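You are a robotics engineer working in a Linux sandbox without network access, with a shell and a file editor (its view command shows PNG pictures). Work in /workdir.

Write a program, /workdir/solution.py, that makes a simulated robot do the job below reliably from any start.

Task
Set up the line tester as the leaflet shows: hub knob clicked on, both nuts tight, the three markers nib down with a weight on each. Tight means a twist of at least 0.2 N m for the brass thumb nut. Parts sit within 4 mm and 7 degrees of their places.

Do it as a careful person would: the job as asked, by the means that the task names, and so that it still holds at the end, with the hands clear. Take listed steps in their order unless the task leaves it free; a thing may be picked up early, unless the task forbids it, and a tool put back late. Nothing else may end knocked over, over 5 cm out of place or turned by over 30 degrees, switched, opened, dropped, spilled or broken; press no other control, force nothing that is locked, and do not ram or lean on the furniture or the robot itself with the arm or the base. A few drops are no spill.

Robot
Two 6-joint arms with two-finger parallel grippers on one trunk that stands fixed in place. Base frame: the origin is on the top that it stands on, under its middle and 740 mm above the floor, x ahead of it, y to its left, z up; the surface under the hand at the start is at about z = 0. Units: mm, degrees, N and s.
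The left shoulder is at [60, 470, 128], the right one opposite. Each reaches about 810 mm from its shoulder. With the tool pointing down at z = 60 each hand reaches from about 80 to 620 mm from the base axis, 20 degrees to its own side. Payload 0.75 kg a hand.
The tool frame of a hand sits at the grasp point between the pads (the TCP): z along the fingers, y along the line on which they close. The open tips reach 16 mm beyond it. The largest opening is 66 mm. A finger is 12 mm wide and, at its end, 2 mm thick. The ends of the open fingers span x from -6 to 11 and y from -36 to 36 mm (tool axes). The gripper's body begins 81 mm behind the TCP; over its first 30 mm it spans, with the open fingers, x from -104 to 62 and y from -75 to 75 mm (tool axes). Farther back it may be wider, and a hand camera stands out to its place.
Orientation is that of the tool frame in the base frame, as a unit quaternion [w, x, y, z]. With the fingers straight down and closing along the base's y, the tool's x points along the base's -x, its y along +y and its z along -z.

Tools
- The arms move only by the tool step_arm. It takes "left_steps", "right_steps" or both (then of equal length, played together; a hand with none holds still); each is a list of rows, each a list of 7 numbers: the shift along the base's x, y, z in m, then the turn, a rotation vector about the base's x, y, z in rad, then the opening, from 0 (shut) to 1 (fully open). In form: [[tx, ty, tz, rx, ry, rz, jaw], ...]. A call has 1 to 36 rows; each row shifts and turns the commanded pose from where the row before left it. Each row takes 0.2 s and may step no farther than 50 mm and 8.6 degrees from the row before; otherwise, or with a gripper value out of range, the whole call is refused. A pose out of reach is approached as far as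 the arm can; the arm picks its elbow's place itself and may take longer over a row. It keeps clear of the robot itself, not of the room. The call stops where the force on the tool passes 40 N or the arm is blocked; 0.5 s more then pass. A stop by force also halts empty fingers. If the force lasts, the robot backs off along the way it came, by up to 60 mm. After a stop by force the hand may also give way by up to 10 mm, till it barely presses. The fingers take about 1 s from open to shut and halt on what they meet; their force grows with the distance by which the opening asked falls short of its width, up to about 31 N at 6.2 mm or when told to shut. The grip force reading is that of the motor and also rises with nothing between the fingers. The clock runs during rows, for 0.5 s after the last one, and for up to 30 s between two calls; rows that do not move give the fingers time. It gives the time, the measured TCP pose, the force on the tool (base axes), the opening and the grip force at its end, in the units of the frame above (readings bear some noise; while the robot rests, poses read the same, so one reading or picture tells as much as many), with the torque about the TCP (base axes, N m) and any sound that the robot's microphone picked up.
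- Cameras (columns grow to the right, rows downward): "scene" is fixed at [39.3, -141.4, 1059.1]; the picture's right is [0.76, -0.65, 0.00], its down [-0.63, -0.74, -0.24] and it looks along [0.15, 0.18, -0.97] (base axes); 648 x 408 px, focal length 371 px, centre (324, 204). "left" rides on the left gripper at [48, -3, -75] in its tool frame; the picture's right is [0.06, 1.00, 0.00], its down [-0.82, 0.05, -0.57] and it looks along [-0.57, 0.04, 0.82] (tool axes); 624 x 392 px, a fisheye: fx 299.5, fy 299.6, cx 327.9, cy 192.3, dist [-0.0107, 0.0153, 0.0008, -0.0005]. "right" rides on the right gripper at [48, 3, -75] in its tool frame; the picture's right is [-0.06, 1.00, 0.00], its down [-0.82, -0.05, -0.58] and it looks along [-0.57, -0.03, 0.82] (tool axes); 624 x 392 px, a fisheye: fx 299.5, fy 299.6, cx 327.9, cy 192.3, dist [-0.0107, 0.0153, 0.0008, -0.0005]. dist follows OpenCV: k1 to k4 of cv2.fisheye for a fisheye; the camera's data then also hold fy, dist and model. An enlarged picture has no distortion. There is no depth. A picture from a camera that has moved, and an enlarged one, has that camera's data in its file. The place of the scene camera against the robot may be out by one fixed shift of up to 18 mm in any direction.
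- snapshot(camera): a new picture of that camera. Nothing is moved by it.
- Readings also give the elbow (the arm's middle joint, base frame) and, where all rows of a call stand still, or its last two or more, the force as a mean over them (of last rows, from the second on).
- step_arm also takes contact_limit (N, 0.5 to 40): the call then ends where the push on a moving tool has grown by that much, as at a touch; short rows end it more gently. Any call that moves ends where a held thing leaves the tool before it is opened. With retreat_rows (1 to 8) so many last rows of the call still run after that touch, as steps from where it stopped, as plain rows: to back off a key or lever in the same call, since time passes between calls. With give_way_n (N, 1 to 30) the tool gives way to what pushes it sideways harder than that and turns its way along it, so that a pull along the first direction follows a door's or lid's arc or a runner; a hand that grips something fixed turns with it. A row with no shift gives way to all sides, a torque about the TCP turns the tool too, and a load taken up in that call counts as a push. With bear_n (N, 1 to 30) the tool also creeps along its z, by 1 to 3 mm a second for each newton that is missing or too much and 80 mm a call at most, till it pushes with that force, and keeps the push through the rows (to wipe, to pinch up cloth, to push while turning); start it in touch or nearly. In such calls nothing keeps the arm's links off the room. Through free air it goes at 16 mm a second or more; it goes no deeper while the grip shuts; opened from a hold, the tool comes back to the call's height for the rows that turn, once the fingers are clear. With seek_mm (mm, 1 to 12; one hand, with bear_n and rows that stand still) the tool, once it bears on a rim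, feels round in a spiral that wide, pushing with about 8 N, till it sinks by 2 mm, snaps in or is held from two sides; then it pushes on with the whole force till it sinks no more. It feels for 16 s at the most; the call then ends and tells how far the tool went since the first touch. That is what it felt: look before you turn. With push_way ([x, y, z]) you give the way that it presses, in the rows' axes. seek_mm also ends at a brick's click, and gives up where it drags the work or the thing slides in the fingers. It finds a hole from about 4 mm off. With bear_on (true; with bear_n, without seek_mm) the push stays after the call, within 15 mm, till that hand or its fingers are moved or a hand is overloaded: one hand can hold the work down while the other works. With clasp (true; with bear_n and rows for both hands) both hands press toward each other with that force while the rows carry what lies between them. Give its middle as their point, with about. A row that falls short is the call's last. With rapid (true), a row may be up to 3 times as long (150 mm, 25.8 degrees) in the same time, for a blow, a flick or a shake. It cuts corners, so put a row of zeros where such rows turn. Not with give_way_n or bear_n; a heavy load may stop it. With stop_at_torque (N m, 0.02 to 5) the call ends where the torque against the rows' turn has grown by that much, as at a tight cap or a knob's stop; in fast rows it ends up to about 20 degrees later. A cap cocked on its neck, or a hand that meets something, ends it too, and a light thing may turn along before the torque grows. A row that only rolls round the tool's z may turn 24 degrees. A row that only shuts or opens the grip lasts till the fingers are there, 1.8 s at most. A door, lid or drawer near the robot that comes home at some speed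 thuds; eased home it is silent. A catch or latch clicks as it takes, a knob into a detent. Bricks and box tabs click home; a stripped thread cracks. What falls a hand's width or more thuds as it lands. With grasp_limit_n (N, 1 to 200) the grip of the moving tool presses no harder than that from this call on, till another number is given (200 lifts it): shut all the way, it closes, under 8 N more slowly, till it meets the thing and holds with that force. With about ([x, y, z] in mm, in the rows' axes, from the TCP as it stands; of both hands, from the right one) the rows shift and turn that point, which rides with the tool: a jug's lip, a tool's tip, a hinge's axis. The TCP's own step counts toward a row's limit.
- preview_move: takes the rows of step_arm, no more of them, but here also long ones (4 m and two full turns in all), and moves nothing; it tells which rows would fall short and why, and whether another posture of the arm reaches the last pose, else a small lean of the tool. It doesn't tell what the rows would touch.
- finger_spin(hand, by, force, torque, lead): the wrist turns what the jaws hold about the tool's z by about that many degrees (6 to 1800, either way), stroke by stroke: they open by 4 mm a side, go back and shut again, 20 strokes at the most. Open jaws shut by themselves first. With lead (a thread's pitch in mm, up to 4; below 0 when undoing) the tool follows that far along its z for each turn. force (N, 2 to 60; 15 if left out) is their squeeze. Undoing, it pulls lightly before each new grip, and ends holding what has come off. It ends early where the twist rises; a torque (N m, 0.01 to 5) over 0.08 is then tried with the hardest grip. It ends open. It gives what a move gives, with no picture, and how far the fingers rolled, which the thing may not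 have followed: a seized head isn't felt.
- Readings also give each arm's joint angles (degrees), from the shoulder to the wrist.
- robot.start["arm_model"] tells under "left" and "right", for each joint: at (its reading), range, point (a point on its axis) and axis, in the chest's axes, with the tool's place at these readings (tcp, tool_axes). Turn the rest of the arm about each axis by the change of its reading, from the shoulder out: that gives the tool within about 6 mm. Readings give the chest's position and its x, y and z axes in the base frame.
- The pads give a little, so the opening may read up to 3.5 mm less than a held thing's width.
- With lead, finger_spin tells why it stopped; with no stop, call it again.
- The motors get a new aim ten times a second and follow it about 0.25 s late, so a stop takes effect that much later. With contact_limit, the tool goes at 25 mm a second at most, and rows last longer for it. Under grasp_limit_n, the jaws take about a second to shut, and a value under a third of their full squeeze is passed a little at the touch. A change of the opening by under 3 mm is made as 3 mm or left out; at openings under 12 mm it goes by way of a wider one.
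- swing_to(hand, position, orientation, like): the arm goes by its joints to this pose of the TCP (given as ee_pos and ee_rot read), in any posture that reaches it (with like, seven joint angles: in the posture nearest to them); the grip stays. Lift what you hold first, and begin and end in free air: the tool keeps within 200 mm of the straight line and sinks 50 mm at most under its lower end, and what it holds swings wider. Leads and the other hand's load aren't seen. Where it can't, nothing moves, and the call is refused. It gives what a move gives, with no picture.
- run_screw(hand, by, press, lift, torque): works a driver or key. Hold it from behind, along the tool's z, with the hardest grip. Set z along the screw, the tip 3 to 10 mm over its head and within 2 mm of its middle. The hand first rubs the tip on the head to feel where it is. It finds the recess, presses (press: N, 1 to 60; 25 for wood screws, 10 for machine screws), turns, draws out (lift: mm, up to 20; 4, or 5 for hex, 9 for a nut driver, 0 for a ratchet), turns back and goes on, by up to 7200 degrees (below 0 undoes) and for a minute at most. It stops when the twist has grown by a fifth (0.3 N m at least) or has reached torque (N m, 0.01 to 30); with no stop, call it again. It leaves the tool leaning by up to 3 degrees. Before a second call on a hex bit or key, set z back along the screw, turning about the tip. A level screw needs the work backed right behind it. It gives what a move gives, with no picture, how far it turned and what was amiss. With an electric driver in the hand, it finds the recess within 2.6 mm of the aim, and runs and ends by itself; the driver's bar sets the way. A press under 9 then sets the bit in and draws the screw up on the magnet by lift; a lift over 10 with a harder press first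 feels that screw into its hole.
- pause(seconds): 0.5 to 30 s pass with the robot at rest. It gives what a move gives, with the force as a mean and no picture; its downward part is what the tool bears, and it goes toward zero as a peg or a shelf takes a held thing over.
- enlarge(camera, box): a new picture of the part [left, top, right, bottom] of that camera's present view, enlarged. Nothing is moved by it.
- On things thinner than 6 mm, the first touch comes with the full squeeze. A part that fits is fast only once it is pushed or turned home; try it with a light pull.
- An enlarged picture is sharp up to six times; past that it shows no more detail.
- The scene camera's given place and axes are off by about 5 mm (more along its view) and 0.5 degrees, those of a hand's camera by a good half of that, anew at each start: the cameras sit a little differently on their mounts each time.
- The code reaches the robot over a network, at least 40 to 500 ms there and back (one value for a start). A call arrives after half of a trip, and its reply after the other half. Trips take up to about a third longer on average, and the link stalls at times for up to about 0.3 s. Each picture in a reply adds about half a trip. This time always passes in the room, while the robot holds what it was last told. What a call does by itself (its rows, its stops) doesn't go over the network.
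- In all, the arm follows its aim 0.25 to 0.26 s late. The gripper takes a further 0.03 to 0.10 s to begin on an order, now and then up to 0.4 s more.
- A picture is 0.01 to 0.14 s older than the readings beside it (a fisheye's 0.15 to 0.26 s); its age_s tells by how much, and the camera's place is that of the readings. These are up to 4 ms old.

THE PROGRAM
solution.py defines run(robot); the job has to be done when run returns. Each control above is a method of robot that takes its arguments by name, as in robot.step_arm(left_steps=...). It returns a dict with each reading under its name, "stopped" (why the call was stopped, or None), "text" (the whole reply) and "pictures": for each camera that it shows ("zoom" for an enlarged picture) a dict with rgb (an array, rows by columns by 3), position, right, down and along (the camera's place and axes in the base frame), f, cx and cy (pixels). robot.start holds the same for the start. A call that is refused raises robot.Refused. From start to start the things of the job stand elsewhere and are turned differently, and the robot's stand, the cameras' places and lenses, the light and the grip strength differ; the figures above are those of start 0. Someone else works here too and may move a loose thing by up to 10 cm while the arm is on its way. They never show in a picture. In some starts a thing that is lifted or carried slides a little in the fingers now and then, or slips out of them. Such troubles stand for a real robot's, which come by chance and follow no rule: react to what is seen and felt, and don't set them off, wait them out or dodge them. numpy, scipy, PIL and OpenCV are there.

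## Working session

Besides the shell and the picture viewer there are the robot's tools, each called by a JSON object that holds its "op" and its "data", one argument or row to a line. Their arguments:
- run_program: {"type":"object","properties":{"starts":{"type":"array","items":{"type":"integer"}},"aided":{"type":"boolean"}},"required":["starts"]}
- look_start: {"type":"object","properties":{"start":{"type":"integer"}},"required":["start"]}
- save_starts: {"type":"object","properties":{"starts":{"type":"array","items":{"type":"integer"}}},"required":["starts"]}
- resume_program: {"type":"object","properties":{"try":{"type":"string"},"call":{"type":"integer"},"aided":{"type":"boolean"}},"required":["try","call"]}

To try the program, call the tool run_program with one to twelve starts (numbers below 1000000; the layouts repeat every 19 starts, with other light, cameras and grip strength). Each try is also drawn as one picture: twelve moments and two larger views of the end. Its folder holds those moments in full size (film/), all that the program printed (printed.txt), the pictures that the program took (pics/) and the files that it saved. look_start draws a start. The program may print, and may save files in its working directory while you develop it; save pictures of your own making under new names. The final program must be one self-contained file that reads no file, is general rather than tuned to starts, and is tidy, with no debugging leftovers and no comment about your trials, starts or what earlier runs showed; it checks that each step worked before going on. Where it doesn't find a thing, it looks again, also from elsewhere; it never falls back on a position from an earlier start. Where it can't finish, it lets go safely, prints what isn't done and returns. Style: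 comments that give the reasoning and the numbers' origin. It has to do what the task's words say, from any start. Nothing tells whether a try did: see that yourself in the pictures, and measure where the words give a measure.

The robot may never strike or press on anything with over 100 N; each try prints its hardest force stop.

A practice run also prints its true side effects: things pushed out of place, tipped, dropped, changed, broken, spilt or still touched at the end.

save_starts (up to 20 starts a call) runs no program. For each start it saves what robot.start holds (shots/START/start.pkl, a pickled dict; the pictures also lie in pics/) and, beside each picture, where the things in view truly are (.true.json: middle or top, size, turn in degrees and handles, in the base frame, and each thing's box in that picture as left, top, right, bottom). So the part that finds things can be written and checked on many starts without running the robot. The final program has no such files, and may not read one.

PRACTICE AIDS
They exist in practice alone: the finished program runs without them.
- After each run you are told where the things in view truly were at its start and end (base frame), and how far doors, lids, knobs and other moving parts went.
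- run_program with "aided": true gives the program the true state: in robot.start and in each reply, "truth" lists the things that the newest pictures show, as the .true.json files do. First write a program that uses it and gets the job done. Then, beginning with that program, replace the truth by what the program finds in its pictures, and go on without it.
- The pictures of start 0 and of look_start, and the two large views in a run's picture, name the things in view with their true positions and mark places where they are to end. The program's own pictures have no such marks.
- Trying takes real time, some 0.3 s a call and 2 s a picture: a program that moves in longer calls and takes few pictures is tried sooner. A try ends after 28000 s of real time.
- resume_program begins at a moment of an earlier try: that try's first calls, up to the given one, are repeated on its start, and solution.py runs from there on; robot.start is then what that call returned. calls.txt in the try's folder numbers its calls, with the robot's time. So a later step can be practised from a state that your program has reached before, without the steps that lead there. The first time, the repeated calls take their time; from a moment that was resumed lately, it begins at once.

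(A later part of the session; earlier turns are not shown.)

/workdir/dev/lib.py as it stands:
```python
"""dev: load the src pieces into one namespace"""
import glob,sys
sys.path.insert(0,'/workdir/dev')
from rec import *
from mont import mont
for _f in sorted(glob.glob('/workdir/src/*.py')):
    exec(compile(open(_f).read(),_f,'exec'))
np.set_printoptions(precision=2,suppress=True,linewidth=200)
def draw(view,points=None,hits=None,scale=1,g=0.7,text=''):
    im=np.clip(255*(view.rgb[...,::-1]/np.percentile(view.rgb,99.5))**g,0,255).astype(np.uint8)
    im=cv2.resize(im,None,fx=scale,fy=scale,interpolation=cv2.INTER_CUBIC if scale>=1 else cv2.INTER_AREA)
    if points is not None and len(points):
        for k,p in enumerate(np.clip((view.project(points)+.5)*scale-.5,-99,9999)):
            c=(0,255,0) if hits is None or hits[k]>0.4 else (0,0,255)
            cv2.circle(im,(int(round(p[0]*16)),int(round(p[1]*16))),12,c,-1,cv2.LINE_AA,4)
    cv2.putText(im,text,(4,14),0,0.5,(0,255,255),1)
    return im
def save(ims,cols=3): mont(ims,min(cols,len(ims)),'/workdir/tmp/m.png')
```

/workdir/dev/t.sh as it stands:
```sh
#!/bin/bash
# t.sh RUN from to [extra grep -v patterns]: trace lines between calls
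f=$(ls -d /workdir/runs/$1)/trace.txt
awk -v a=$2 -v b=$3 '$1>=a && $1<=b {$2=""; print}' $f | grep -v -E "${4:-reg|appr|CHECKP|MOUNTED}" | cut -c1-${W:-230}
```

```bash
cd /workdir && cat src/80_run.py src/30_kit.py; df -h /workdir | tail -1; du -sh runs
```

```text
# ---------------------------------------------------------------------------
# The job.
# ---------------------------------------------------------------------------

ATTEMPTS = 7
# How far a weight may lean off, round by round: the task's 4 mm, less a margin as long as that can be had.
LEANS = (3.2, 3.2, 3.2, 3.3, 3.4, 3.6, 4)


class Step:
    """One line of the leaflet: a kind of part, its seat, the height at which it meets what takes it, and that."""

    def __init__(self, kind, y, z, mouth, host=None, fall=0):
        self.kind, self.y, self.z, self.depth, self.host, self.part = kind, y, z, mouth - z, host, None
        self.short = {KNOB: 3, NUT: THREAD}.get(kind, 0)  # by so much it stays off its seat till pressed or turned
        self.fall = fall  # by so much it is let slide down by itself


def sits(part, seat, short=0):
    """Whether a part is on its seat, or up to so much short of it.

    Its post or hole centres it better than a picture tells: beside them it would be 12 mm off or
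    more. A knob or nut gets the benefit of the doubt, since pulling at it would lift the tester.
    Only a bush can hold a marker upright, and only a marker a weight at that height.
    """
    doubt = 3 if part.kind is WEIGHT else 2 if part.kind in MARKERS.values() else 1.6 if short else 1
    miss = (part.T - seat)[:3, 3]
    return (length(miss[:2]) < 6.5 * doubt and -4 * doubt < miss[2] < short + 3.2 * min(doubt, 2)
            and angle(part.T[:3, 2], Z) < 5.5 * DEG * doubt)


def lean(part, seat):
    """How far a part's middle is off the axis of its seat."""
    return length(apply(inv(seat), part.centre)[:2])


class Job:
    def __init__(self, robot):
        self.bench = Bench(robot)
        self.fitter = Fitter(self.bench)
        self.mishaps = (Trouble, robot.Refused)
        self.steps = []

    def begin(self):
        self.bench.look_for_tester()
        self.bench.survey()
        self.steps = self.leaflet()

    def leaflet(self):
        """Each marker goes into the hole beside the dot of its colour.

        The thin ring jams if it is pushed down its spindle, and a push on a marker tips the turntable.
        """
        colours = max(itertools.permutations(MARKERS),
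                      key=lambda order: sum(self.bench.dots[pair] for pair in zip(HOLES, order)))
        turntable, bridge = Step(TURNTABLE, 0, 29, SPINDLE_TOP), Step(BRIDGE, 0, 79, POST_TOP)
        bushes = [Step(BUSH, y, 79, 91, bridge) for y in HOLES]
        markers = [Step(MARKERS[colour], bush.y, 39, 107, bush, fall=5) for colour, bush in zip(colours, bushes)]
        return [Step(RING, 0, PLATE_TOP, SPINDLE_TOP, fall=11), turntable, Step(CARD, 0, 37, 59, turntable),
                Step(KNOB, 0, 39, 59, turntable), *(Step(SLEEVE, y, PLATE_TOP, POST_TOP) for y in POSTS), bridge,
                *(Step(NUT, y, 91, POST_TOP) for y in POSTS), *bushes, *markers,
                *(Step(WEIGHT, marker.y, 162, 177, marker, fall=5) for marker in markers)]

    def seat(self, step):
        return self.bench.plate.T @ shift(0, step.y, step.z)

    def fetch(self, part, seat, rise):
        """Gets a part into a hand that can put it on its seat, by way of other places if need be."""
        fitter, planner = self.fitter, self.fitter.planner
        if part.kind is CARD:
            cost, *leg = planner.card_leg(part, seat)
            if cost == np.inf:
                raise Trouble('no way to take the card')
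            fitter.pick_card(leg[0], part, *leg[1:])
            return leg[0]
        for _ in range(6):
            # Where there is no way with room to spare, the fingertips may brush what the part lies on.
            legs = (planner.first_leg(part, seat, rise, slack) for slack in (0, 2, 4))
            cost, *leg = next((leg for leg in legs if leg[0] < np.inf), [np.inf])
            if cost == np.inf:
                break
            hand, hold, tool, place = leg
            part.T = tool @ hold
            if part.kind is TURNTABLE:  # once held it fills the picture, so the arm is located at its goal beforehand
                fitter.go_to(hand, shift(z=60) @ fitter.tool_for(hand, part, place, hold, rise))
                self.bench.locate(hand)
            fitter.pick(hand, part, tool)
            if place is seat:
                return hand
            fitter.put(hand, place)
            fitter.let_go(hand)
        raise Trouble(f'no way to take the {part.name}')

    def mount(self, step):
        bench, fitter, seat = self.bench, self.fitter, self.seat(step)
        loose = [part for part in bench.parts if part.kind is step.kind and not part.mounted]
        if not loose:
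            raise Trouble(f'no {step.kind.name} is to be seen')
        part = min(loose, key=lambda part: length(part.centre - seat[:3, 3]))
        hand, height = None, step.short + step.fall
        if not sits(part, seat, step.short):
            hand = self.fetch(part, seat, step.depth + 20)
            bench.follow_plate()
            seat = self.seat(step)
            if step.kind is CARD:
                fitter.put_card(hand, seat)
            else:
                fitter.put(hand, seat @ shift(z=height), step.depth - height, step.host and step.host.part)
        elif step.kind is NUT or step.kind is WEIGHT and lean(part, seat) > LEANS[0]:
            hand, tool = fitter.best_hand(part, holds(step.kind))
            fitter.grip(hand, part, tool)
            height = (part.T - seat)[2, 3]
            if step.kind is WEIGHT:
                fitter.straighten(hand, (part.T - seat)[:3, 3] * (X + Y))
        if step.kind is NUT:
            fitter.tighten(hand, seat, height)
        if hand and hand.part:
            fitter.let_go(hand, np.clip((hand.T @ hand.hold - seat)[2, 3], 0, step.fall))
        if step.kind is KNOB:
            fitter.press_home(part)
        bench.follow_plate()
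        if not sits(part, self.seat(step)):
            raise Trouble(f'the {part.name} does not sit in its place')
        step.part, part.mounted, part.T = part, True, self.seat(step)

    def shows_on_seat(self, step, part):
        """Looks closely for a part on its seat, or on the way down to it. A weight may lean with its marker."""
        seat = self.seat(step)
        if step.kind is not WEIGHT:
            return self.bench.confirm(part, [shift(z=rise) @ seat for rise in np.arange(0, step.short + 1, 3)])

        def leaning(foot):  # about the middle of the bush, 69 mm below
            return pose(foot, align(Z, foot - seat[:3, 3] + 69 * Z))
        guesses = [seat] + [leaning(apply(seat, (x, y, 0))) for x in range(-18, 19, 4) for y in (-6, -2, 2, 6)]
        if not self.bench.confirm(part, guesses, [other.part for other in self.steps if other.kind in (BRIDGE, BUSH)]):
            return False
        part.T = leaning(part.T[:3, 3])
        step.host.part.T = part.T @ shift(z=step.host.z - step.z)
        return True

    def free_hands(self):
        for hand in sorted(self.bench.hands, key=lambda hand: -hand.T[2, 3]):
            self.fitter.free(hand)

    def recover(self, step):
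        """Frees the hands, and finds out anew how things stand."""
        bench = self.bench
        self.fitter.planner.failed += [hand.aim for hand in bench.hands]
        self.free_hands()
        bench.follow_plate()
        # A part that was let go or let fall over its seat may well be on it.
        part = step.kind.at(self.seat(step))
        bench.parts = [other for other in bench.parts if other.kind is not step.kind or other.mounted
                       or length((other.centre - part.centre)[:2]) > 30]
        if bench.missing(step.kind) and self.shows_on_seat(step, part):
            bench.parts.append(part)
        else:
            bench.survey()

    def insist(self, action, remedy):
        for attempt in range(ATTEMPTS):
            try:
                if attempt:
                    remedy()
                return action()
            except self.mishaps as mishap:
                print(f'Trouble: {mishap}.')
        raise Trouble(f'{ATTEMPTS} attempts have failed')

    def review(self, within):
        """A weight in its place proves all that is under it. One that is farther off is due again."""
        self.bench.follow_plate()
        for step in self.steps:
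            if step.kind is WEIGHT and step.part:
                if not self.shows_on_seat(step, step.part) or lean(step.part, self.seat(step)) > within:
                    step.part.mounted, step.part = False, None

    def work(self):
        self.insist(self.begin, self.free_hands)
        for within in LEANS:
            for step in self.steps:
                if not step.part:
                    self.insist(functools.partial(self.mount, step), functools.partial(self.recover, step))
            self.insist(functools.partial(self.review, within), self.free_hands)
            if all(step.part for step in self.steps):
                break


def run(robot):
    job = Job(robot)
    try:
        job.work()
    except Trouble as trouble:
        print(f'Giving up: {trouble}.')
    finally:
        for hand in job.bench.hands * 2:  # twice, in case one hand is in the other's way
            with contextlib.suppress(*job.mishaps):
                job.fitter.free(hand)
    undone = [step.kind.name for step in job.steps if not step.part] if job.steps else ['the whole job']
    print(f'Not done: {", ".join(undone)}.' if undone else 'The line tester is set up.')
# ---------------------------------------------------------------------------
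# The kit. Its sizes were measured in close-ups, to about 0.3 mm. The tester's frame lies on the
# bench under the spindle, with the coloured dots toward -x. A part's frame lies in the middle of
# its foot, with z up as the leaflet has it mounted.
# ---------------------------------------------------------------------------

BOARD_TOP, PLATE_TOP, SPINDLE_TOP, POST_TOP = 9, 21, 41, 109
POSTS, DOT_X = (-114, 114), -86
HOLES = (34, -55, 74)  # loaded in this order the turntable stays level; two weights on one side tip it
STAND_RADIUS = 30
BLOCK_HOLES = [(-91, y, 13) for y in (215, 275, 335)]
PITCH, THREAD = 1.25, 7.6  # M8; a nut slides down its post to this far over the bridge

BOARD = Body([Box((-179.7, -380, 0), (139.7, 380, BOARD_TOP))])
PLATE = Body([Box((-94.6, -134.7, BOARD_TOP), (94.6, 134.7, PLATE_TOP)),
              Drum(4, PLATE_TOP, SPINDLE_TOP, (0, 1.5), foot_seen=False),
              *[Drum(4, PLATE_TOP, POST_TOP, (0, 1), (0, y), foot_seen=False) for y in POSTS],
              *[Mark(5.3, PLATE_TOP, at=(DOT_X, y)) for y in HOLES]])
HOLDERS = [Body([Box((-107, 198, BOARD_TOP), (-73, 352, 64), seen=False)]),  # the markers' block
           Body([Drum(STAND_RADIUS, BOARD_TOP, 39, at=(50, -270), seen=False),  # the card's stand and its peg
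                 Drum(6, 39, 47, at=(50, -270), seen=False)]),
           Body([Box((-176, y - 7, BOARD_TOP), (-124, y + 7, 19), seen=False) for y in (-70, 70)])]  # bridge rests
CLOTH = [(28, -444), (8, -444), (-45, -492), (-45, -640), (15, -700), (100, -560), (85, -482)]
KEEP_OFF = [Body([Hull([(x, y, z) for x, y in CLOTH for z in (0, 15)] + [*circle(50, 50, 8, (15, -550))[0]]),
                  Box((-110, -645, 0), (-45, -484, 30), seen=False)]),
            Body([Hull([(x, y, z) for x, z in ((163, 0), (298, 282), (330, 0)) for y in (-20, 412)])])]  # leaflet

# How a part may be found resting: (tilt of its axis in degrees, height over what is under it,
# number of headings to try). 26 degrees is a part with one side on the board's edge.
STANDS = [(0, 0, 1)]
TUMBLES = [(0, 0, 1), (26, 0, 8), (90, 0, 16), (180, 0, 1)]


class Kind(Body):
    """A sort of part. It is gripped across width, at one of the heights in grips."""

    def __init__(self, name, colour, shapes, width, grips, stances, seldom=(), count=1):
        super().__init__(shapes)
        self.name, self.colour, self.count = name, colour, count
        self.width, self.grips, self.stances, self.seldom = width, grips, stances, seldom
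        self.height, self.middle = self.corners[:, 2].max(), self.middle * Z
        self.kind, self.mounted, self.evidence = self, False, 0.0


RING = Kind('bearing ring', 'yellow', [Drum(16, 0, 8), Mark(4.5, 8, 1, 1), Mark(4.5, 0, -1, 1)],
            32, (8, 9.5), [(0, 0, 1), (26, 0, 12)], [(50, 0, 12), (90, 0, 16)])
TURNTABLE = Kind('turntable', 'grey', [Drum(85, 0, 8), Drum(8, 8, 30, (0, 1.5), foot_seen=False)],
                 16, (19,), STANDS, [(5, 0, 12), (10, 0, 12)])
CARD = Kind('card', 'grey', [Drum(80, 0, 2), Mark(8.75, 2)],
            2, (), [(0, 30, 1)], [(0, 0, 1), (8, 0, 12), (16, 0, 12)])
KNOB = Kind('hub knob', 'red', [Drum(14, 0, 24, (0, 1.5)), Mark(8.2, 0, -1, 1)], 28, (14,), TUMBLES)
SLEEVE = Kind('sleeve', 'grey', [Drum(10, 0, 58, side=0.7), Mark(4.5, 58, 1, 1), Mark(4.5, 0, -1, 1)],
              20, (44, 30), [(0, 0, 1), (90, 0, 15)], [(78, 0, 24)], count=2)
BRIDGE = Kind('bridge', 'yellow', [Box((-20, -130, 0), (20, 130, 12)),
                                   *[Mark(11.9, 12, 1, 1, (0, y)) for y in HOLES],
                                   *[Mark(4.75, 12, 1, 1, (0, y)) for y in POSTS]],
              40, (5,), [(0, 10, 1)], [(0, 0, 120), (0, 10, 120)])
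NUT = Kind('nut', 'yellow', [Drum(12.75, 4, 15.2), Drum(8.2, 0, 4), Mark(4.3, 15.2), Mark(4.3, 0, -1)],
           26, (10, 13, 6.5), TUMBLES, [(38, 0, 12)], count=2)
BUSH = Kind('bush', 'grey', [Drum(15, 12, 28), Drum(11.5, 0, 12), Mark(8.5, 28, 1, 2), Mark(8.5, 0, -1)],
            30, (23, 20, 16), TUMBLES, count=3)
MARKERS = {colour: Kind(name + ' marker', colour, [Drum(8, 122, 138, (0, 1)), Drum(8, 18, 122), Drum(3, 0, 18, seen=False)],
                        16, (120,), [(0, 4, 1)], [(90, 0, 60), (82, 0, 60)])
           for name, colour in (('black', 'grey'), ('blue', 'blue'), ('red', 'red'))}
WEIGHT = Kind('weight', 'grey', [Drum(12.5, 13, 22, (0, 1.5), side=FAINT), Drum(12.5, 0, 13, side=FAINT),
                                 Mark(8.4, 0, -1, 1)], 25, (12,), TUMBLES, count=3)
FLAT = [TURNTABLE, CARD, BRIDGE]  # others may come to lie on these
SMALL = [RING, KNOB, SLEEVE, NUT, BUSH, *MARKERS.values(), WEIGHT]


def span(part, hold):
    """A part's size between the pads, which may hold it by its sides or by its ends."""
    return part.height if abs(hold[1, 2]) > 0.7 else part.width


@functools.lru_cache(None)
def surface(kind):
    """Points all over a part, near enough to each other that no post passes between them."""
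    axes = (np.linspace(a, b, int((b - a) / 7) + 2) for a, b in zip(kind.corners.min(0), kind.corners.max(0)))
    grid = np.array(list(itertools.product(*axes)))
    return np.vstack([kind.corners, grid[kind.distance(grid) < 0.1]])
/dev/vda        252G   11G   71G  14% /
9.4G	runs
```

```bash
cd /workdir && ls runs | tail -12; ls runs/027_start27 | head -40; dev/t.sh 027_start27 120 300 "XXXX" | cut -c1-200 | head -120; cat dev/instr.py
```

```text
022_start32
023_start26
023_start30
023_start33
023_start37
024_start33
025_start33
026_start33
027_start22
027_start27
027_start31
027_start34
calls.txt
ck_0.pkl
ck_1.pkl
ck_10.pkl
ck_11.pkl
ck_12.pkl
ck_13.pkl
ck_14.pkl
ck_15.pkl
ck_16.pkl
ck_17.pkl
ck_18.pkl
ck_2.pkl
ck_3.pkl
ck_4.pkl
ck_5.pkl
ck_6.pkl
ck_7.pkl
ck_8.pkl
ck_9.pkl
film
film.png
log.pkl
log.pkl.01
log.pkl.02
log.pkl.03
log.pkl.04
log.pkl.05
pics
printed.txt
solution.py
trace.txt
121  reg None [-0.0 0.0 -0.0] [0.0 0.0 0.0]
122  found 7 weig [-2,403,12] t89 e66; weig [-2,403,12] t89 e65; weig [-2,395,12] t90 e13; weig [-2,390,12] t90 e1
122  PARTS brid [-150,0,26] t0 e209; turn [42,270,23] t0 e96; card [50,-270,40] t0 e68; bush [-143,-210,23] t0 e87; mark [-91,275,82] t1 e66; bush [-143,-292,23] t0 e64; mark [-91,215,82] t1 e63; nut 
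122  CHECKPOINT 0
122  STEP 1 bearing ring
122  leg bearing ring cost 10.6 right alpha 30 tool tilt 4 seat
126  reg None [-0.0 -0.0 -0.0] [0.0 0.0 0.0]
127  measure 0.91/144 moved [-1.0 -1.0 0.4] bearing ring rig[143.1 -197.7 10.8] t29.9 (err[-0.9 -0.7 -0.2] true t31)
128  appr [-0.5 -0.6 -4.9 -0.2 0.3 -0.0]
129  appr [0.6 -0.1 6.0 0.1 -0.4 0.2]
130  appr [1.3 0.8 3.0 0.4 -0.3 -0.2]
131  appr [0.5 1.7 1.4 0.1 0.2 0.2]
132  appr [-0.1 0.5 -4.1 -0.1 0.1 0.2]
133  appr [-0.0 0.9 -0.9 -0.0 0.2 0.2]
134  glide [0.8 1.3 2.6 0.1 -0.2 0.1] F [1.1 1.6 2.5]
135  appr [-0.1 -0.4 -0.5 -0.0 0.1 -0.2]
136  jaw 0 30.8 32.6
137  glide [-3.0 -0.1 -6.1 -0.4 0.7 -0.2] F [0.4 -0.1 -6.7]
138  hold 0.91/137 w 30.8 moved [3.2 -0.1 0.9] [-0.2 6.4 -0.1] bearing ring rig[144.5 -197.3 38.9] t24.5 (err[-0.5 -0.3 -0.1] true t25)
139  plate 0.95/137 [0.1 -0.5 -0.1]
141  reg 0.93/138 [-0.1 0.6 -0.0] [-0.1 -0.0 0.1]
142  hold 0.97/136 w 30.8 moved [-0.1 -0.0 0.1] [-0.3 1.9 -0.1] bearing ring rig[-25.4 -15.8 66.7] t2.3 (err[-0.4 0.2 -0.3] true t2)
143  appr [-0.0 -1.5 0.2 0.2 -0.2 -0.1]
144  appr [0.8 0.2 1.2 0.1 -0.0 0.0]
145  appr [0.5 -1.1 -2.3 -0.2 0.0 -0.0]
146  appr [1.3 1.3 1.2 0.1 0.1 -0.1]
147  appr [0.2 -0.9 -2.5 -0.4 -0.1 0.2]
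148  appr [-0.5 -1.1 -0.5 0.1 0.1 -0.1]
149  appr [0.3 -0.9 1.7 0.0 -0.2 0.0]
150  glide [-0.0 0.2 2.0 0.2 -0.3 0.1] F [-0.8 -1.1 2.1]
151  glide [0.2 0.2 3.8 0.3 -0.2 0.1] F [-0.2 1.0 3.7]
151  lower True [0.2 0.3 0.8] calls 2
151  put tool tilt 22 q [ 65 44 59 -13 59 -139]
152  jaw 42 41.9 0.0
153  glide [-0.6 1.2 -5.7 -0.5 0.4 -0.1] F [0.4 0.8 -5.2]
154  measure 0.95/107 moved [-0.3 -0.4 -1.1] bearing ring rig[-0.1 -0.1 24.8] t0.4 (err[-0.1 -0.1 -0.2] true t0)
155  plate 0.95/137 [0.1 -0.6 -0.1]
155  MOUNTED bearing ring
155  CHECKPOINT 1
155  STEP 2 turntable
155  leg turntable cost 6.4 left alpha 0 tool tilt 0 seat
159  reg 0.86/284 [1.2 3.0 -2.5] [0.1 -0.1 0.1]
161  reg None [0.0 0.0 -0.0] [0.0 0.0 0.0]
162  measure 0.84/127 moved [0.5 -1.9 -0.0] turntable rig[42.7 267.9 23.3] t0.6 (err[0.7 -2.1 -0.7] true t0)
163  appr [-0.3 -0.6 0.1 0.1 0.3 -0.0]
164  glide [-0.0 -2.6 -0.8 -0.0 -0.0 -0.2] F [0.3 -0.1 3.5]
165  appr [-0.8 -1.0 -0.8 0.1 0.2 -0.1]
166  jaw 0 15.4 32.8
167  glide [-2.0 -1.0 -5.0 -0.1 0.7 -0.3] F [1.6 -0.5 -8.1]
168  hold 0.89/93 w 15.4 moved [-0.9 0.0 -0.3] [-0.1 -0.0 -0.0] turntable rig[41.7 266.4 54.9] t0.9 (err[0.7 -2.6 -1.1] true t0)
169  plate 0.80/87 [1.4 3.2 0.7] MOVED
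172  reg None [0.0 0.0 -0.0] [0.0 0.0 0.0]
173  hold 0.88/93 w 15.4 moved [-0.1 0.0 0.0] [0.0 0.0 -0.0] turntable rig[0.4 0.6 75.1] t0.3 (err[-0.6 -1.4 0.1] true t0)
174  appr [0.6 -0.8 -0.7 -0.0 0.1 -0.1]
175  appr [-0.9 -1.2 -2.7 0.1 0.4 -0.0]
176  appr [1.1 0.7 -2.9 0.5 -0.1 -0.0]
177  appr [1.1 0.8 1.7 -0.2 0.1 0.2]
178  appr [-0.3 0.2 0.1 -0.3 -0.2 0.0]
179  glide [0.3 -0.6 8.3 -0.5 -0.3 -0.2] F [-0.6 1.2 11.4]
182  lower False [0.4 -1.1 12.3] calls 4
183  glide [-1.6 0.4 -5.0 0.8 0.8 0.1] F [0.6 -1.8 -8.0]
185  reg None [-0.0 0.0 -0.0] [0.0 0.0 0.0]
186  hold 0.90/93 w 15.4 moved [0.0 -0.0 -0.0] [0.0 0.1 0.0] turntable rig[0.0 2.9 71.4] t0.9 (err[0.0 -2.1 0.4] true t0)
187  appr [0.3 -0.2 -0.3 0.1 0.2 -0.0]
188  appr [-0.2 -0.3 -0.2 -0.1 -0.1 -0.2]
189  glide [0.6 -1.8 8.1 -0.4 -0.1 -0.1] F [2.8 -1.6 14.8]
192  lower False [0.4 -1.5 12.2] calls 4
193  glide [-0.8 1.2 -8.1 0.9 0.7 0.4] F [1.3 -1.7 -7.2]
195  reg None [0.0 0.0 -0.0] [0.0 0.0 0.0]
196  hold 0.91/93 w 15.4 moved [-0.0 0.0 -0.2] [0.3 1.2 -0.0] turntable rig[0.6 4.0 67.9] t2.1 (err[-0.4 -2.0 0.9] true t2)
197  appr [0.2 1.4 -5.4 0.6 0.3 0.4]
198  appr [0.2 -0.9 0.1 0.1 0.1 -0.0]
199  appr [0.9 -0.2 1.5 0.2 -0.3 0.2]
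200  appr [-0.7 0.3 2.3 -0.1 0.1 -0.2]
201  appr [-0.3 -0.6 0.5 -0.5 -0.1 -0.1]
202  appr [-1.4 0.1 0.1 0.2 -0.0 0.1]
203  appr [1.6 0.8 -0.3 0.2 -0.0 -0.0]
204  glide [2.7 -0.3 8.4 -0.3 -0.3 -0.0] F [1.7 -3.3 13.8]
207  lower False [2.9 -1.4 12.2] calls 4
208  glide [-0.6 0.9 -7.4 0.8 0.5 0.1] F [1.3 -1.4 -9.4]
210  reg None [-0.0 0.0 -0.0] [0.0 0.0 0.0]
211  hold 0.89/92 w 15.4 moved [-0.0 0.0 -0.2] [0.1 1.5 -0.0] turntable rig[1.1 3.8 68.1] t2.4 (err[0.1 -2.2 0.1] true t2)
212  appr [0.9 -0.7 -0.8 0.1 0.2 0.0]
213  appr [-0.7 0.5 -0.0 0.1 0.1 0.1]
214  appr [-0.1 -0.7 -0.2 -0.3 -0.0 0.0]
215  appr [1.1 0.1 0.1 0.1 -0.1 0.1]
216  appr [-0.3 0.3 -1.7 0.1 0.2 -0.1]
217  glide [1.7 -0.8 8.4 -0.4 -0.7 0.1] F [1.9 -2.4 15.4]
220  lower False [2.4 -1.4 12.5] calls 4
221  glide [-1.9 2.0 -6.8 0.9 0.3 0.1] F [1.2 -1.7 -8.5]
221  TROUBLE the turntable does not go down onto its place
221  RECOVER
222  glide [-0.3 0.7 -4.0 0.8 0.2 -0.0] F [1.0 0.3 -7.9]
224  reg None [0.0 0.0 -0.0] [0.0 0.0 0.0]
225  hold 0.88/91 w 15.4 moved [0.0 -0.0 -0.1] [0.1 1.2 -0.0] turntable rig[42.5 267.3 43.1] t2.2 (err[1.5 -2.7 0.1] true t2)
226  appr [-0.8 -0.7 -0.4 0.3 0.3 -0.1]
227  glide [0.7 -1.6 3.5 -0.3 -0.4 -0.4] F [-1.3 0.2 12.7]
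227  put tool tilt 4 q [-19 10 116 -4 50 -8]
228  jaw 26 26.2 0.0
229  glide [-0.6 -1.1 -0.5 -0.0 -0.0 -0.3] F [0.2 -0.3 -5.4]
230  measure 0.85/120 moved [-0.8 -0.7 0.1] turntable rig[42.7 265.5 23.9] t0.6 (err[0.7 -2.5 -0.1] true t0)
231  glide [-0.9 -0.3 -1.6 0.2 0.3 -0.4] F [0.7 0.7 -5.7]
233  plate 0.93/141 [0.1 -0.7 -0.1] MOVED
235  reg 0.74/320 [0.0 -0.4 -1.2] [0.1 0.1 -0.1]
240  reg 0.77/284 [-0.8 0.2 0.2] [-0.0 -0.2 0.1]
245  reg 0.80/233 [0.1 -1.2 -0.4] [0.1 -0.1 0.0]
250  reg 0.73/196 [-0.1 0.2 -0.2] [-0.0 0.1 -0.1]
255  reg 0.90/240 [-0.5 -0.3 -0.7] [0.1 -0.2 0.0]
260  reg 0.81/216 [-0.4 0.2 0.0] [-0.0 -0.1 0.0]
265  reg 0.73/181 [0.4 0.1 -0.1] [-0.0 0.1 -0.0]
271  reg 0.72/254 [-0.9 -1.4 -0.7] [0.1 0.1 0.1]
276  reg 0.73/231 [-0.4 -1.2 1.2] [0.1 -0.3 0.0]
281  reg 0.73/287 [0.1 -0.2 0.5] [0.2 -0.0 -0.0]
286  reg 0.74/264 [0.3 -0.6 -0.9] [0.1 0.1 -0.0]
291  reg 0.80/171 [-0.2 -1.3 2.3] [0.0 -0.2 0.1]
297  reg 0.73/223 [-1.3 -2.0 -0.3] [0.3 -0.7 0.0]
"""dev only: logging wrappers + checkpoints"""
import sys; sys.path.insert(0,'/workdir/dev')
from lib import *
import lib, mytrace as tr, os, re
log,wrap=tr.log,tr.wrap
S=np.array([1,1,1,1/DEG,1/DEG,1/DEG]); G={}
def f(v): return '['+' '.join('%.1f'%x for x in v)+']'
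def tilt(T): return angle(T[:3,2],Z)/DEG
def vs_truth(part):
    B=G['bench']; off=np.array([359,-30 if B.frame[1,3]<20 else 70,0]); c=apply(inv(B.frame),part.centre)+off
    m=[(length(c-t['centre']),i,t) for i,t in enumerate(G.get('truth') or []) if part.name.split()[-1] in t['name']]
    s='%s rig%s t%.1f'%(part.name,f(c-off),tilt(part.T))
    if m and min(m)[0]<150: t=min(m)[2]; s+=' (err%s true t%d)'%(f(c-t['centre']),t['tilt'])
    return s
def brief(ps): return '; '.join('%s %s t%d e%d'%(p.name.split()[-1][:4],str(np.round(apply(inv(G['bench'].frame),p.centre)).astype(int).tolist()).replace(' ',''),tilt(p.T)+.5,p.evidence) for p in ps)
def extra(text): return ' | '.join(l for l in text.split('\n') if l and not re.match(r'(time|stops so far|left_|right_|chest|\w+ joints allow)',l))[:400]
def install(robot):
    rb=tr.Tr.rb=Rec(robot); put=rb._put
    def _put(name,k,r,dt):
        if isinstance(r,dict):
            if r.get('pictures'): G['truth']=r.get('truth')
            if name in('step_arm','finger_spin','swing_to') and extra(r['text']): log('   TEXT',name,extra(r['text']))
        elif isinstance(r,str): log('   ',name,r[:200])
        put(name,k,r,dt)
    rb._put=_put
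    if G.get('done'): return rb
    G['done']=1
    wrap(Bench,'__init__',lambda r,b,s,*a: G.update(bench=s))
    def reg(r,b,s,v,d): log('   reg',r and '%.2f/%d'%(r.share,r.count),f(apply(v.T@inv(b),d[0])-d[0]),f(difference(v.T,b)[3:]/DEG))
    wrap(Bench,'register',reg,lambda s,v,d:v.T)
    wrap(Bench,'route',lambda r,b,s,h,g: r[1]>0 and log('   route',h.side,len(r[0]),'short',round(r[1],1)))
    wrap(Hand,'follow',lambda r,b,s,*a,**k: tr.Tr.rb.note('ctl',(s.side,s.wanted,s.heading,s.trim,s.q)))
    wrap(Hand,'approach',lambda r,b,s,*a,**k: log('     appr',f(r*S)))
    wrap(Hand,'glide',lambda r,b,s,T,*a,**k: log('     glide',f(difference(s.T,T)*S),'F',f(r[s.side+'_wrist_force'])))
    wrap(Hand,'set_jaw',lambda r,b,s,o: log('     jaw',o,s.width,r[s.side+'_grip_force']))
    wrap(Hand,'find_own_fingers',lambda r,b,s: log('   fingers',r,f(difference(inv(s.given_mount)@s.mount,np.eye(4))*S)))
    def vi(r,b,s,p): s.call=tr.Tr.rb.n
    wrap(View,'__init__',vi)
    wrap(Bench,'find_tester',lambda r,b,s,v: log('tester',r,r and f(s.frame[:3,3])))
    def fp(r,b,s,views,kinds,seldom=False,suspect=None):
        near=suspect and (suspect.name,suspect.T,suspect.evidence)
        if views is not G.get('views'): G['views']=views; tr.Tr.rb.note('survey',(s.frame,[(v.call,v.T,[(b.size,b.T) for b in v.screens]) for v in views],near,[(p.name,p.T,p.mounted) for p in s.parts[:b]]))
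        if r: log('  found',len(r),brief(r[:4]) if near is not None or len(kinds)<3 else '')
    wrap(Bench,'identify',lambda r,b,s,v: log('PARTS',brief([p for p in s.parts if not p.mounted]),'| missing',[k.name for k in FLAT+SMALL if s.missing(k)]))
    wrap(Bench,'inspect',None,lambda s,p: log(' inspect',brief([p])))
    wrap(Bench,'find_parts',fp,lambda s,*a,**k:len(s.parts))
    fit0=lib.refit
    def fitp(part,view,*a,**k):
        r=fit0(part,view,*a,**k); G['fit']=(r,[view],part.T); return r
    lib.refit=fitp
    wrap(Fitter,'watch_card',lambda r,b,s,h,*a,**k: log('  watch',keep('w',h.part),'w',h.width,'moved',f(h.hold[:3,3]-b[:3,3]),f(difference(h.hold,b)[3:]/DEG),vs_truth(h.part)),lambda s,h,*a,**k:h.hold)
    wrap(Fitter,'lower',lambda r,b,s,h,t,d,p: log('  lower',r,f(apply(h.T,p)-apply(t,p)),'calls',tr.Tr.rb.n-b),lambda *a:tr.Tr.rb.n)
    wrap(Job,'mount',lambda r,b,s,st: (log('MOUNTED',st.kind.name),checkpoint(s,str(s.steps.index(st)+1))),lambda s,st: log('STEP',s.steps.index(st)+1,st.kind.name))
    def keep(tag,part):
        r,views,T=G['fit']; v=views[-1]; p,t=visible_edges(v,[part.at(T)],G['bench'].things(part),5,.7); tr.Tr.rb.note('fit',(v.call,v.T,p,t,tag,T)); return '%.2f/%d'%(r.share,r.count)
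    wrap(Fitter,'measure',lambda r,b,s,h,p,*a,**k: log('  measure',keep('m',p),'moved',f(p.centre-b),vs_truth(p)),lambda s,h,p,*a,**k:p.centre)
    wrap(Fitter,'measure_hold',lambda r,b,s,h,*a,**k: log('  hold',keep('h',h.part),'w',h.width,'moved',f(apply(h.hold@inv(b),PAD)-PAD),f(difference(h.hold,b)[3:]/DEG),vs_truth(h.part)),lambda s,h,*a,**k:h.hold)
    def leg(r,b,s,p,seat,*a,**k):
        log(' leg',p.name,'cost %.1f'%r[0],*([r[1].side,'alpha %d'%(angle(r[2][:3,2],-Z)/DEG+.5),'tool tilt %d'%(180.5-tilt(r[3])),'seat' if r[4] is seat else 'via %s t%d'%(f(apply(inv(s.bench.frame),r[4][:3,3])),tilt(r[4]))] if len(r)>1 else []))
    wrap(Planner,'first_leg',leg)
    wrap(Fitter,'put',lambda r,b,s,h,*a,**k: log('  put','tool tilt %d'%(180.5-tilt(h.T)),'q',np.round(h.q/DEG).astype(int)))
    wrap(Fitter,'card_has_sunk',lambda r,b,s,w,c,k: log('  sunk',r,vs_truth(c)))
    wrap(Bench,'confirm',lambda r,b,s,p,*a: log('  confirm',r,int(p.evidence),vs_truth(p)))
    wrap(Bench,'follow_plate',lambda r,b,s: log('   plate %.2f/%d'%(r.share,r.count),f(difference(r.motion@b,s.frame)[[0,1,5]]*S[[0,1,5]]),'MOVED' if b is not s.plate.T else ''),lambda s:s.plate.T)
    def leans():
        t=G.get('truth') or []; b=[x for x in t if 'bridge' in x['name']]; W=[x for x in t if 'weight' in x['name'] and x['centre'][2]>150]
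        return ' '.join('%s t%d'%(np.array(x['centre']).astype(int),x['tilt']) for x in b+W)
    wrap(Job,'shows_on_seat',lambda r,b,s,st,p: log('  LEAN',r,f((p.T-s.seat(st))[:3,3]),'|',leans()))
    wrap(Fitter,'straighten',lambda r,b,s,h,l: log('  STRAIGHTEN',f(l),'went',f((h.T@h.hold-h.source)[:3,3])))
    wrap(Job,'begin',lambda r,b,s: checkpoint(s,'0'))
    wrap(Job,'review',lambda r,b,s,w: log('REVIEW',[bool(x.part) for x in s.steps[-3:]]))
    wrap(Job,'recover',None,lambda s,st: log('RECOVER'))
    wrap(Hand,'roll',lambda r,b,s,t,*a,**k: log('     roll %.0f'%(t/DEG),r,'twist %.2f'%s.twist,'foot',f((inv(G['bench'].frame)@s.T@s.hold)[:3,3])))
    wrap(Trouble,'__init__',lambda r,b,s,*a: log('TROUBLE',*a))
    return rb
NAMES={k.name:k for k in FLAT+SMALL}
class P(pickle.Pickler):
    def persistent_id(s,o):
        if isinstance(o,Rec): return 'robot'
        if o is tr.Tr.rb.Refused: return 'refused'
        if isinstance(o,Kind) and o.kind is o: return o.name
class U(pickle.Unpickler):
    def persistent_load(s,k): return tr.Tr.rb if k=='robot' else getattr(tr.Tr.rb,'Refused',Trouble) if k=='refused' else NAMES[k]
def checkpoint(job,tag):
    with open('ck_%s.pkl'%tag,'wb') as fh: P(fh).dump(job)
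    log('CHECKPOINT',tag)
def restore(path):
    job=U(open(path,'rb')).load(); G['bench']=job.bench
    for p in job.bench.parts:
        for k,v in p.kind.__dict__.items():
            if k not in('T','mounted','evidence'): setattr(p,k,v)
    import types; b=Bench.__new__(Bench); getattr(Bench.__init__,'__wrapped__',Bench.__init__)(b,types.SimpleNamespace(start=pickle.load(open('/workdir/shots/0/start.pkl','rb')))); job.bench.furniture=b.furniture
    B=job.bench; B.__dict__.setdefault('feared',[]); job.fitter.planner.__dict__.setdefault('failed',[])
    return job
```

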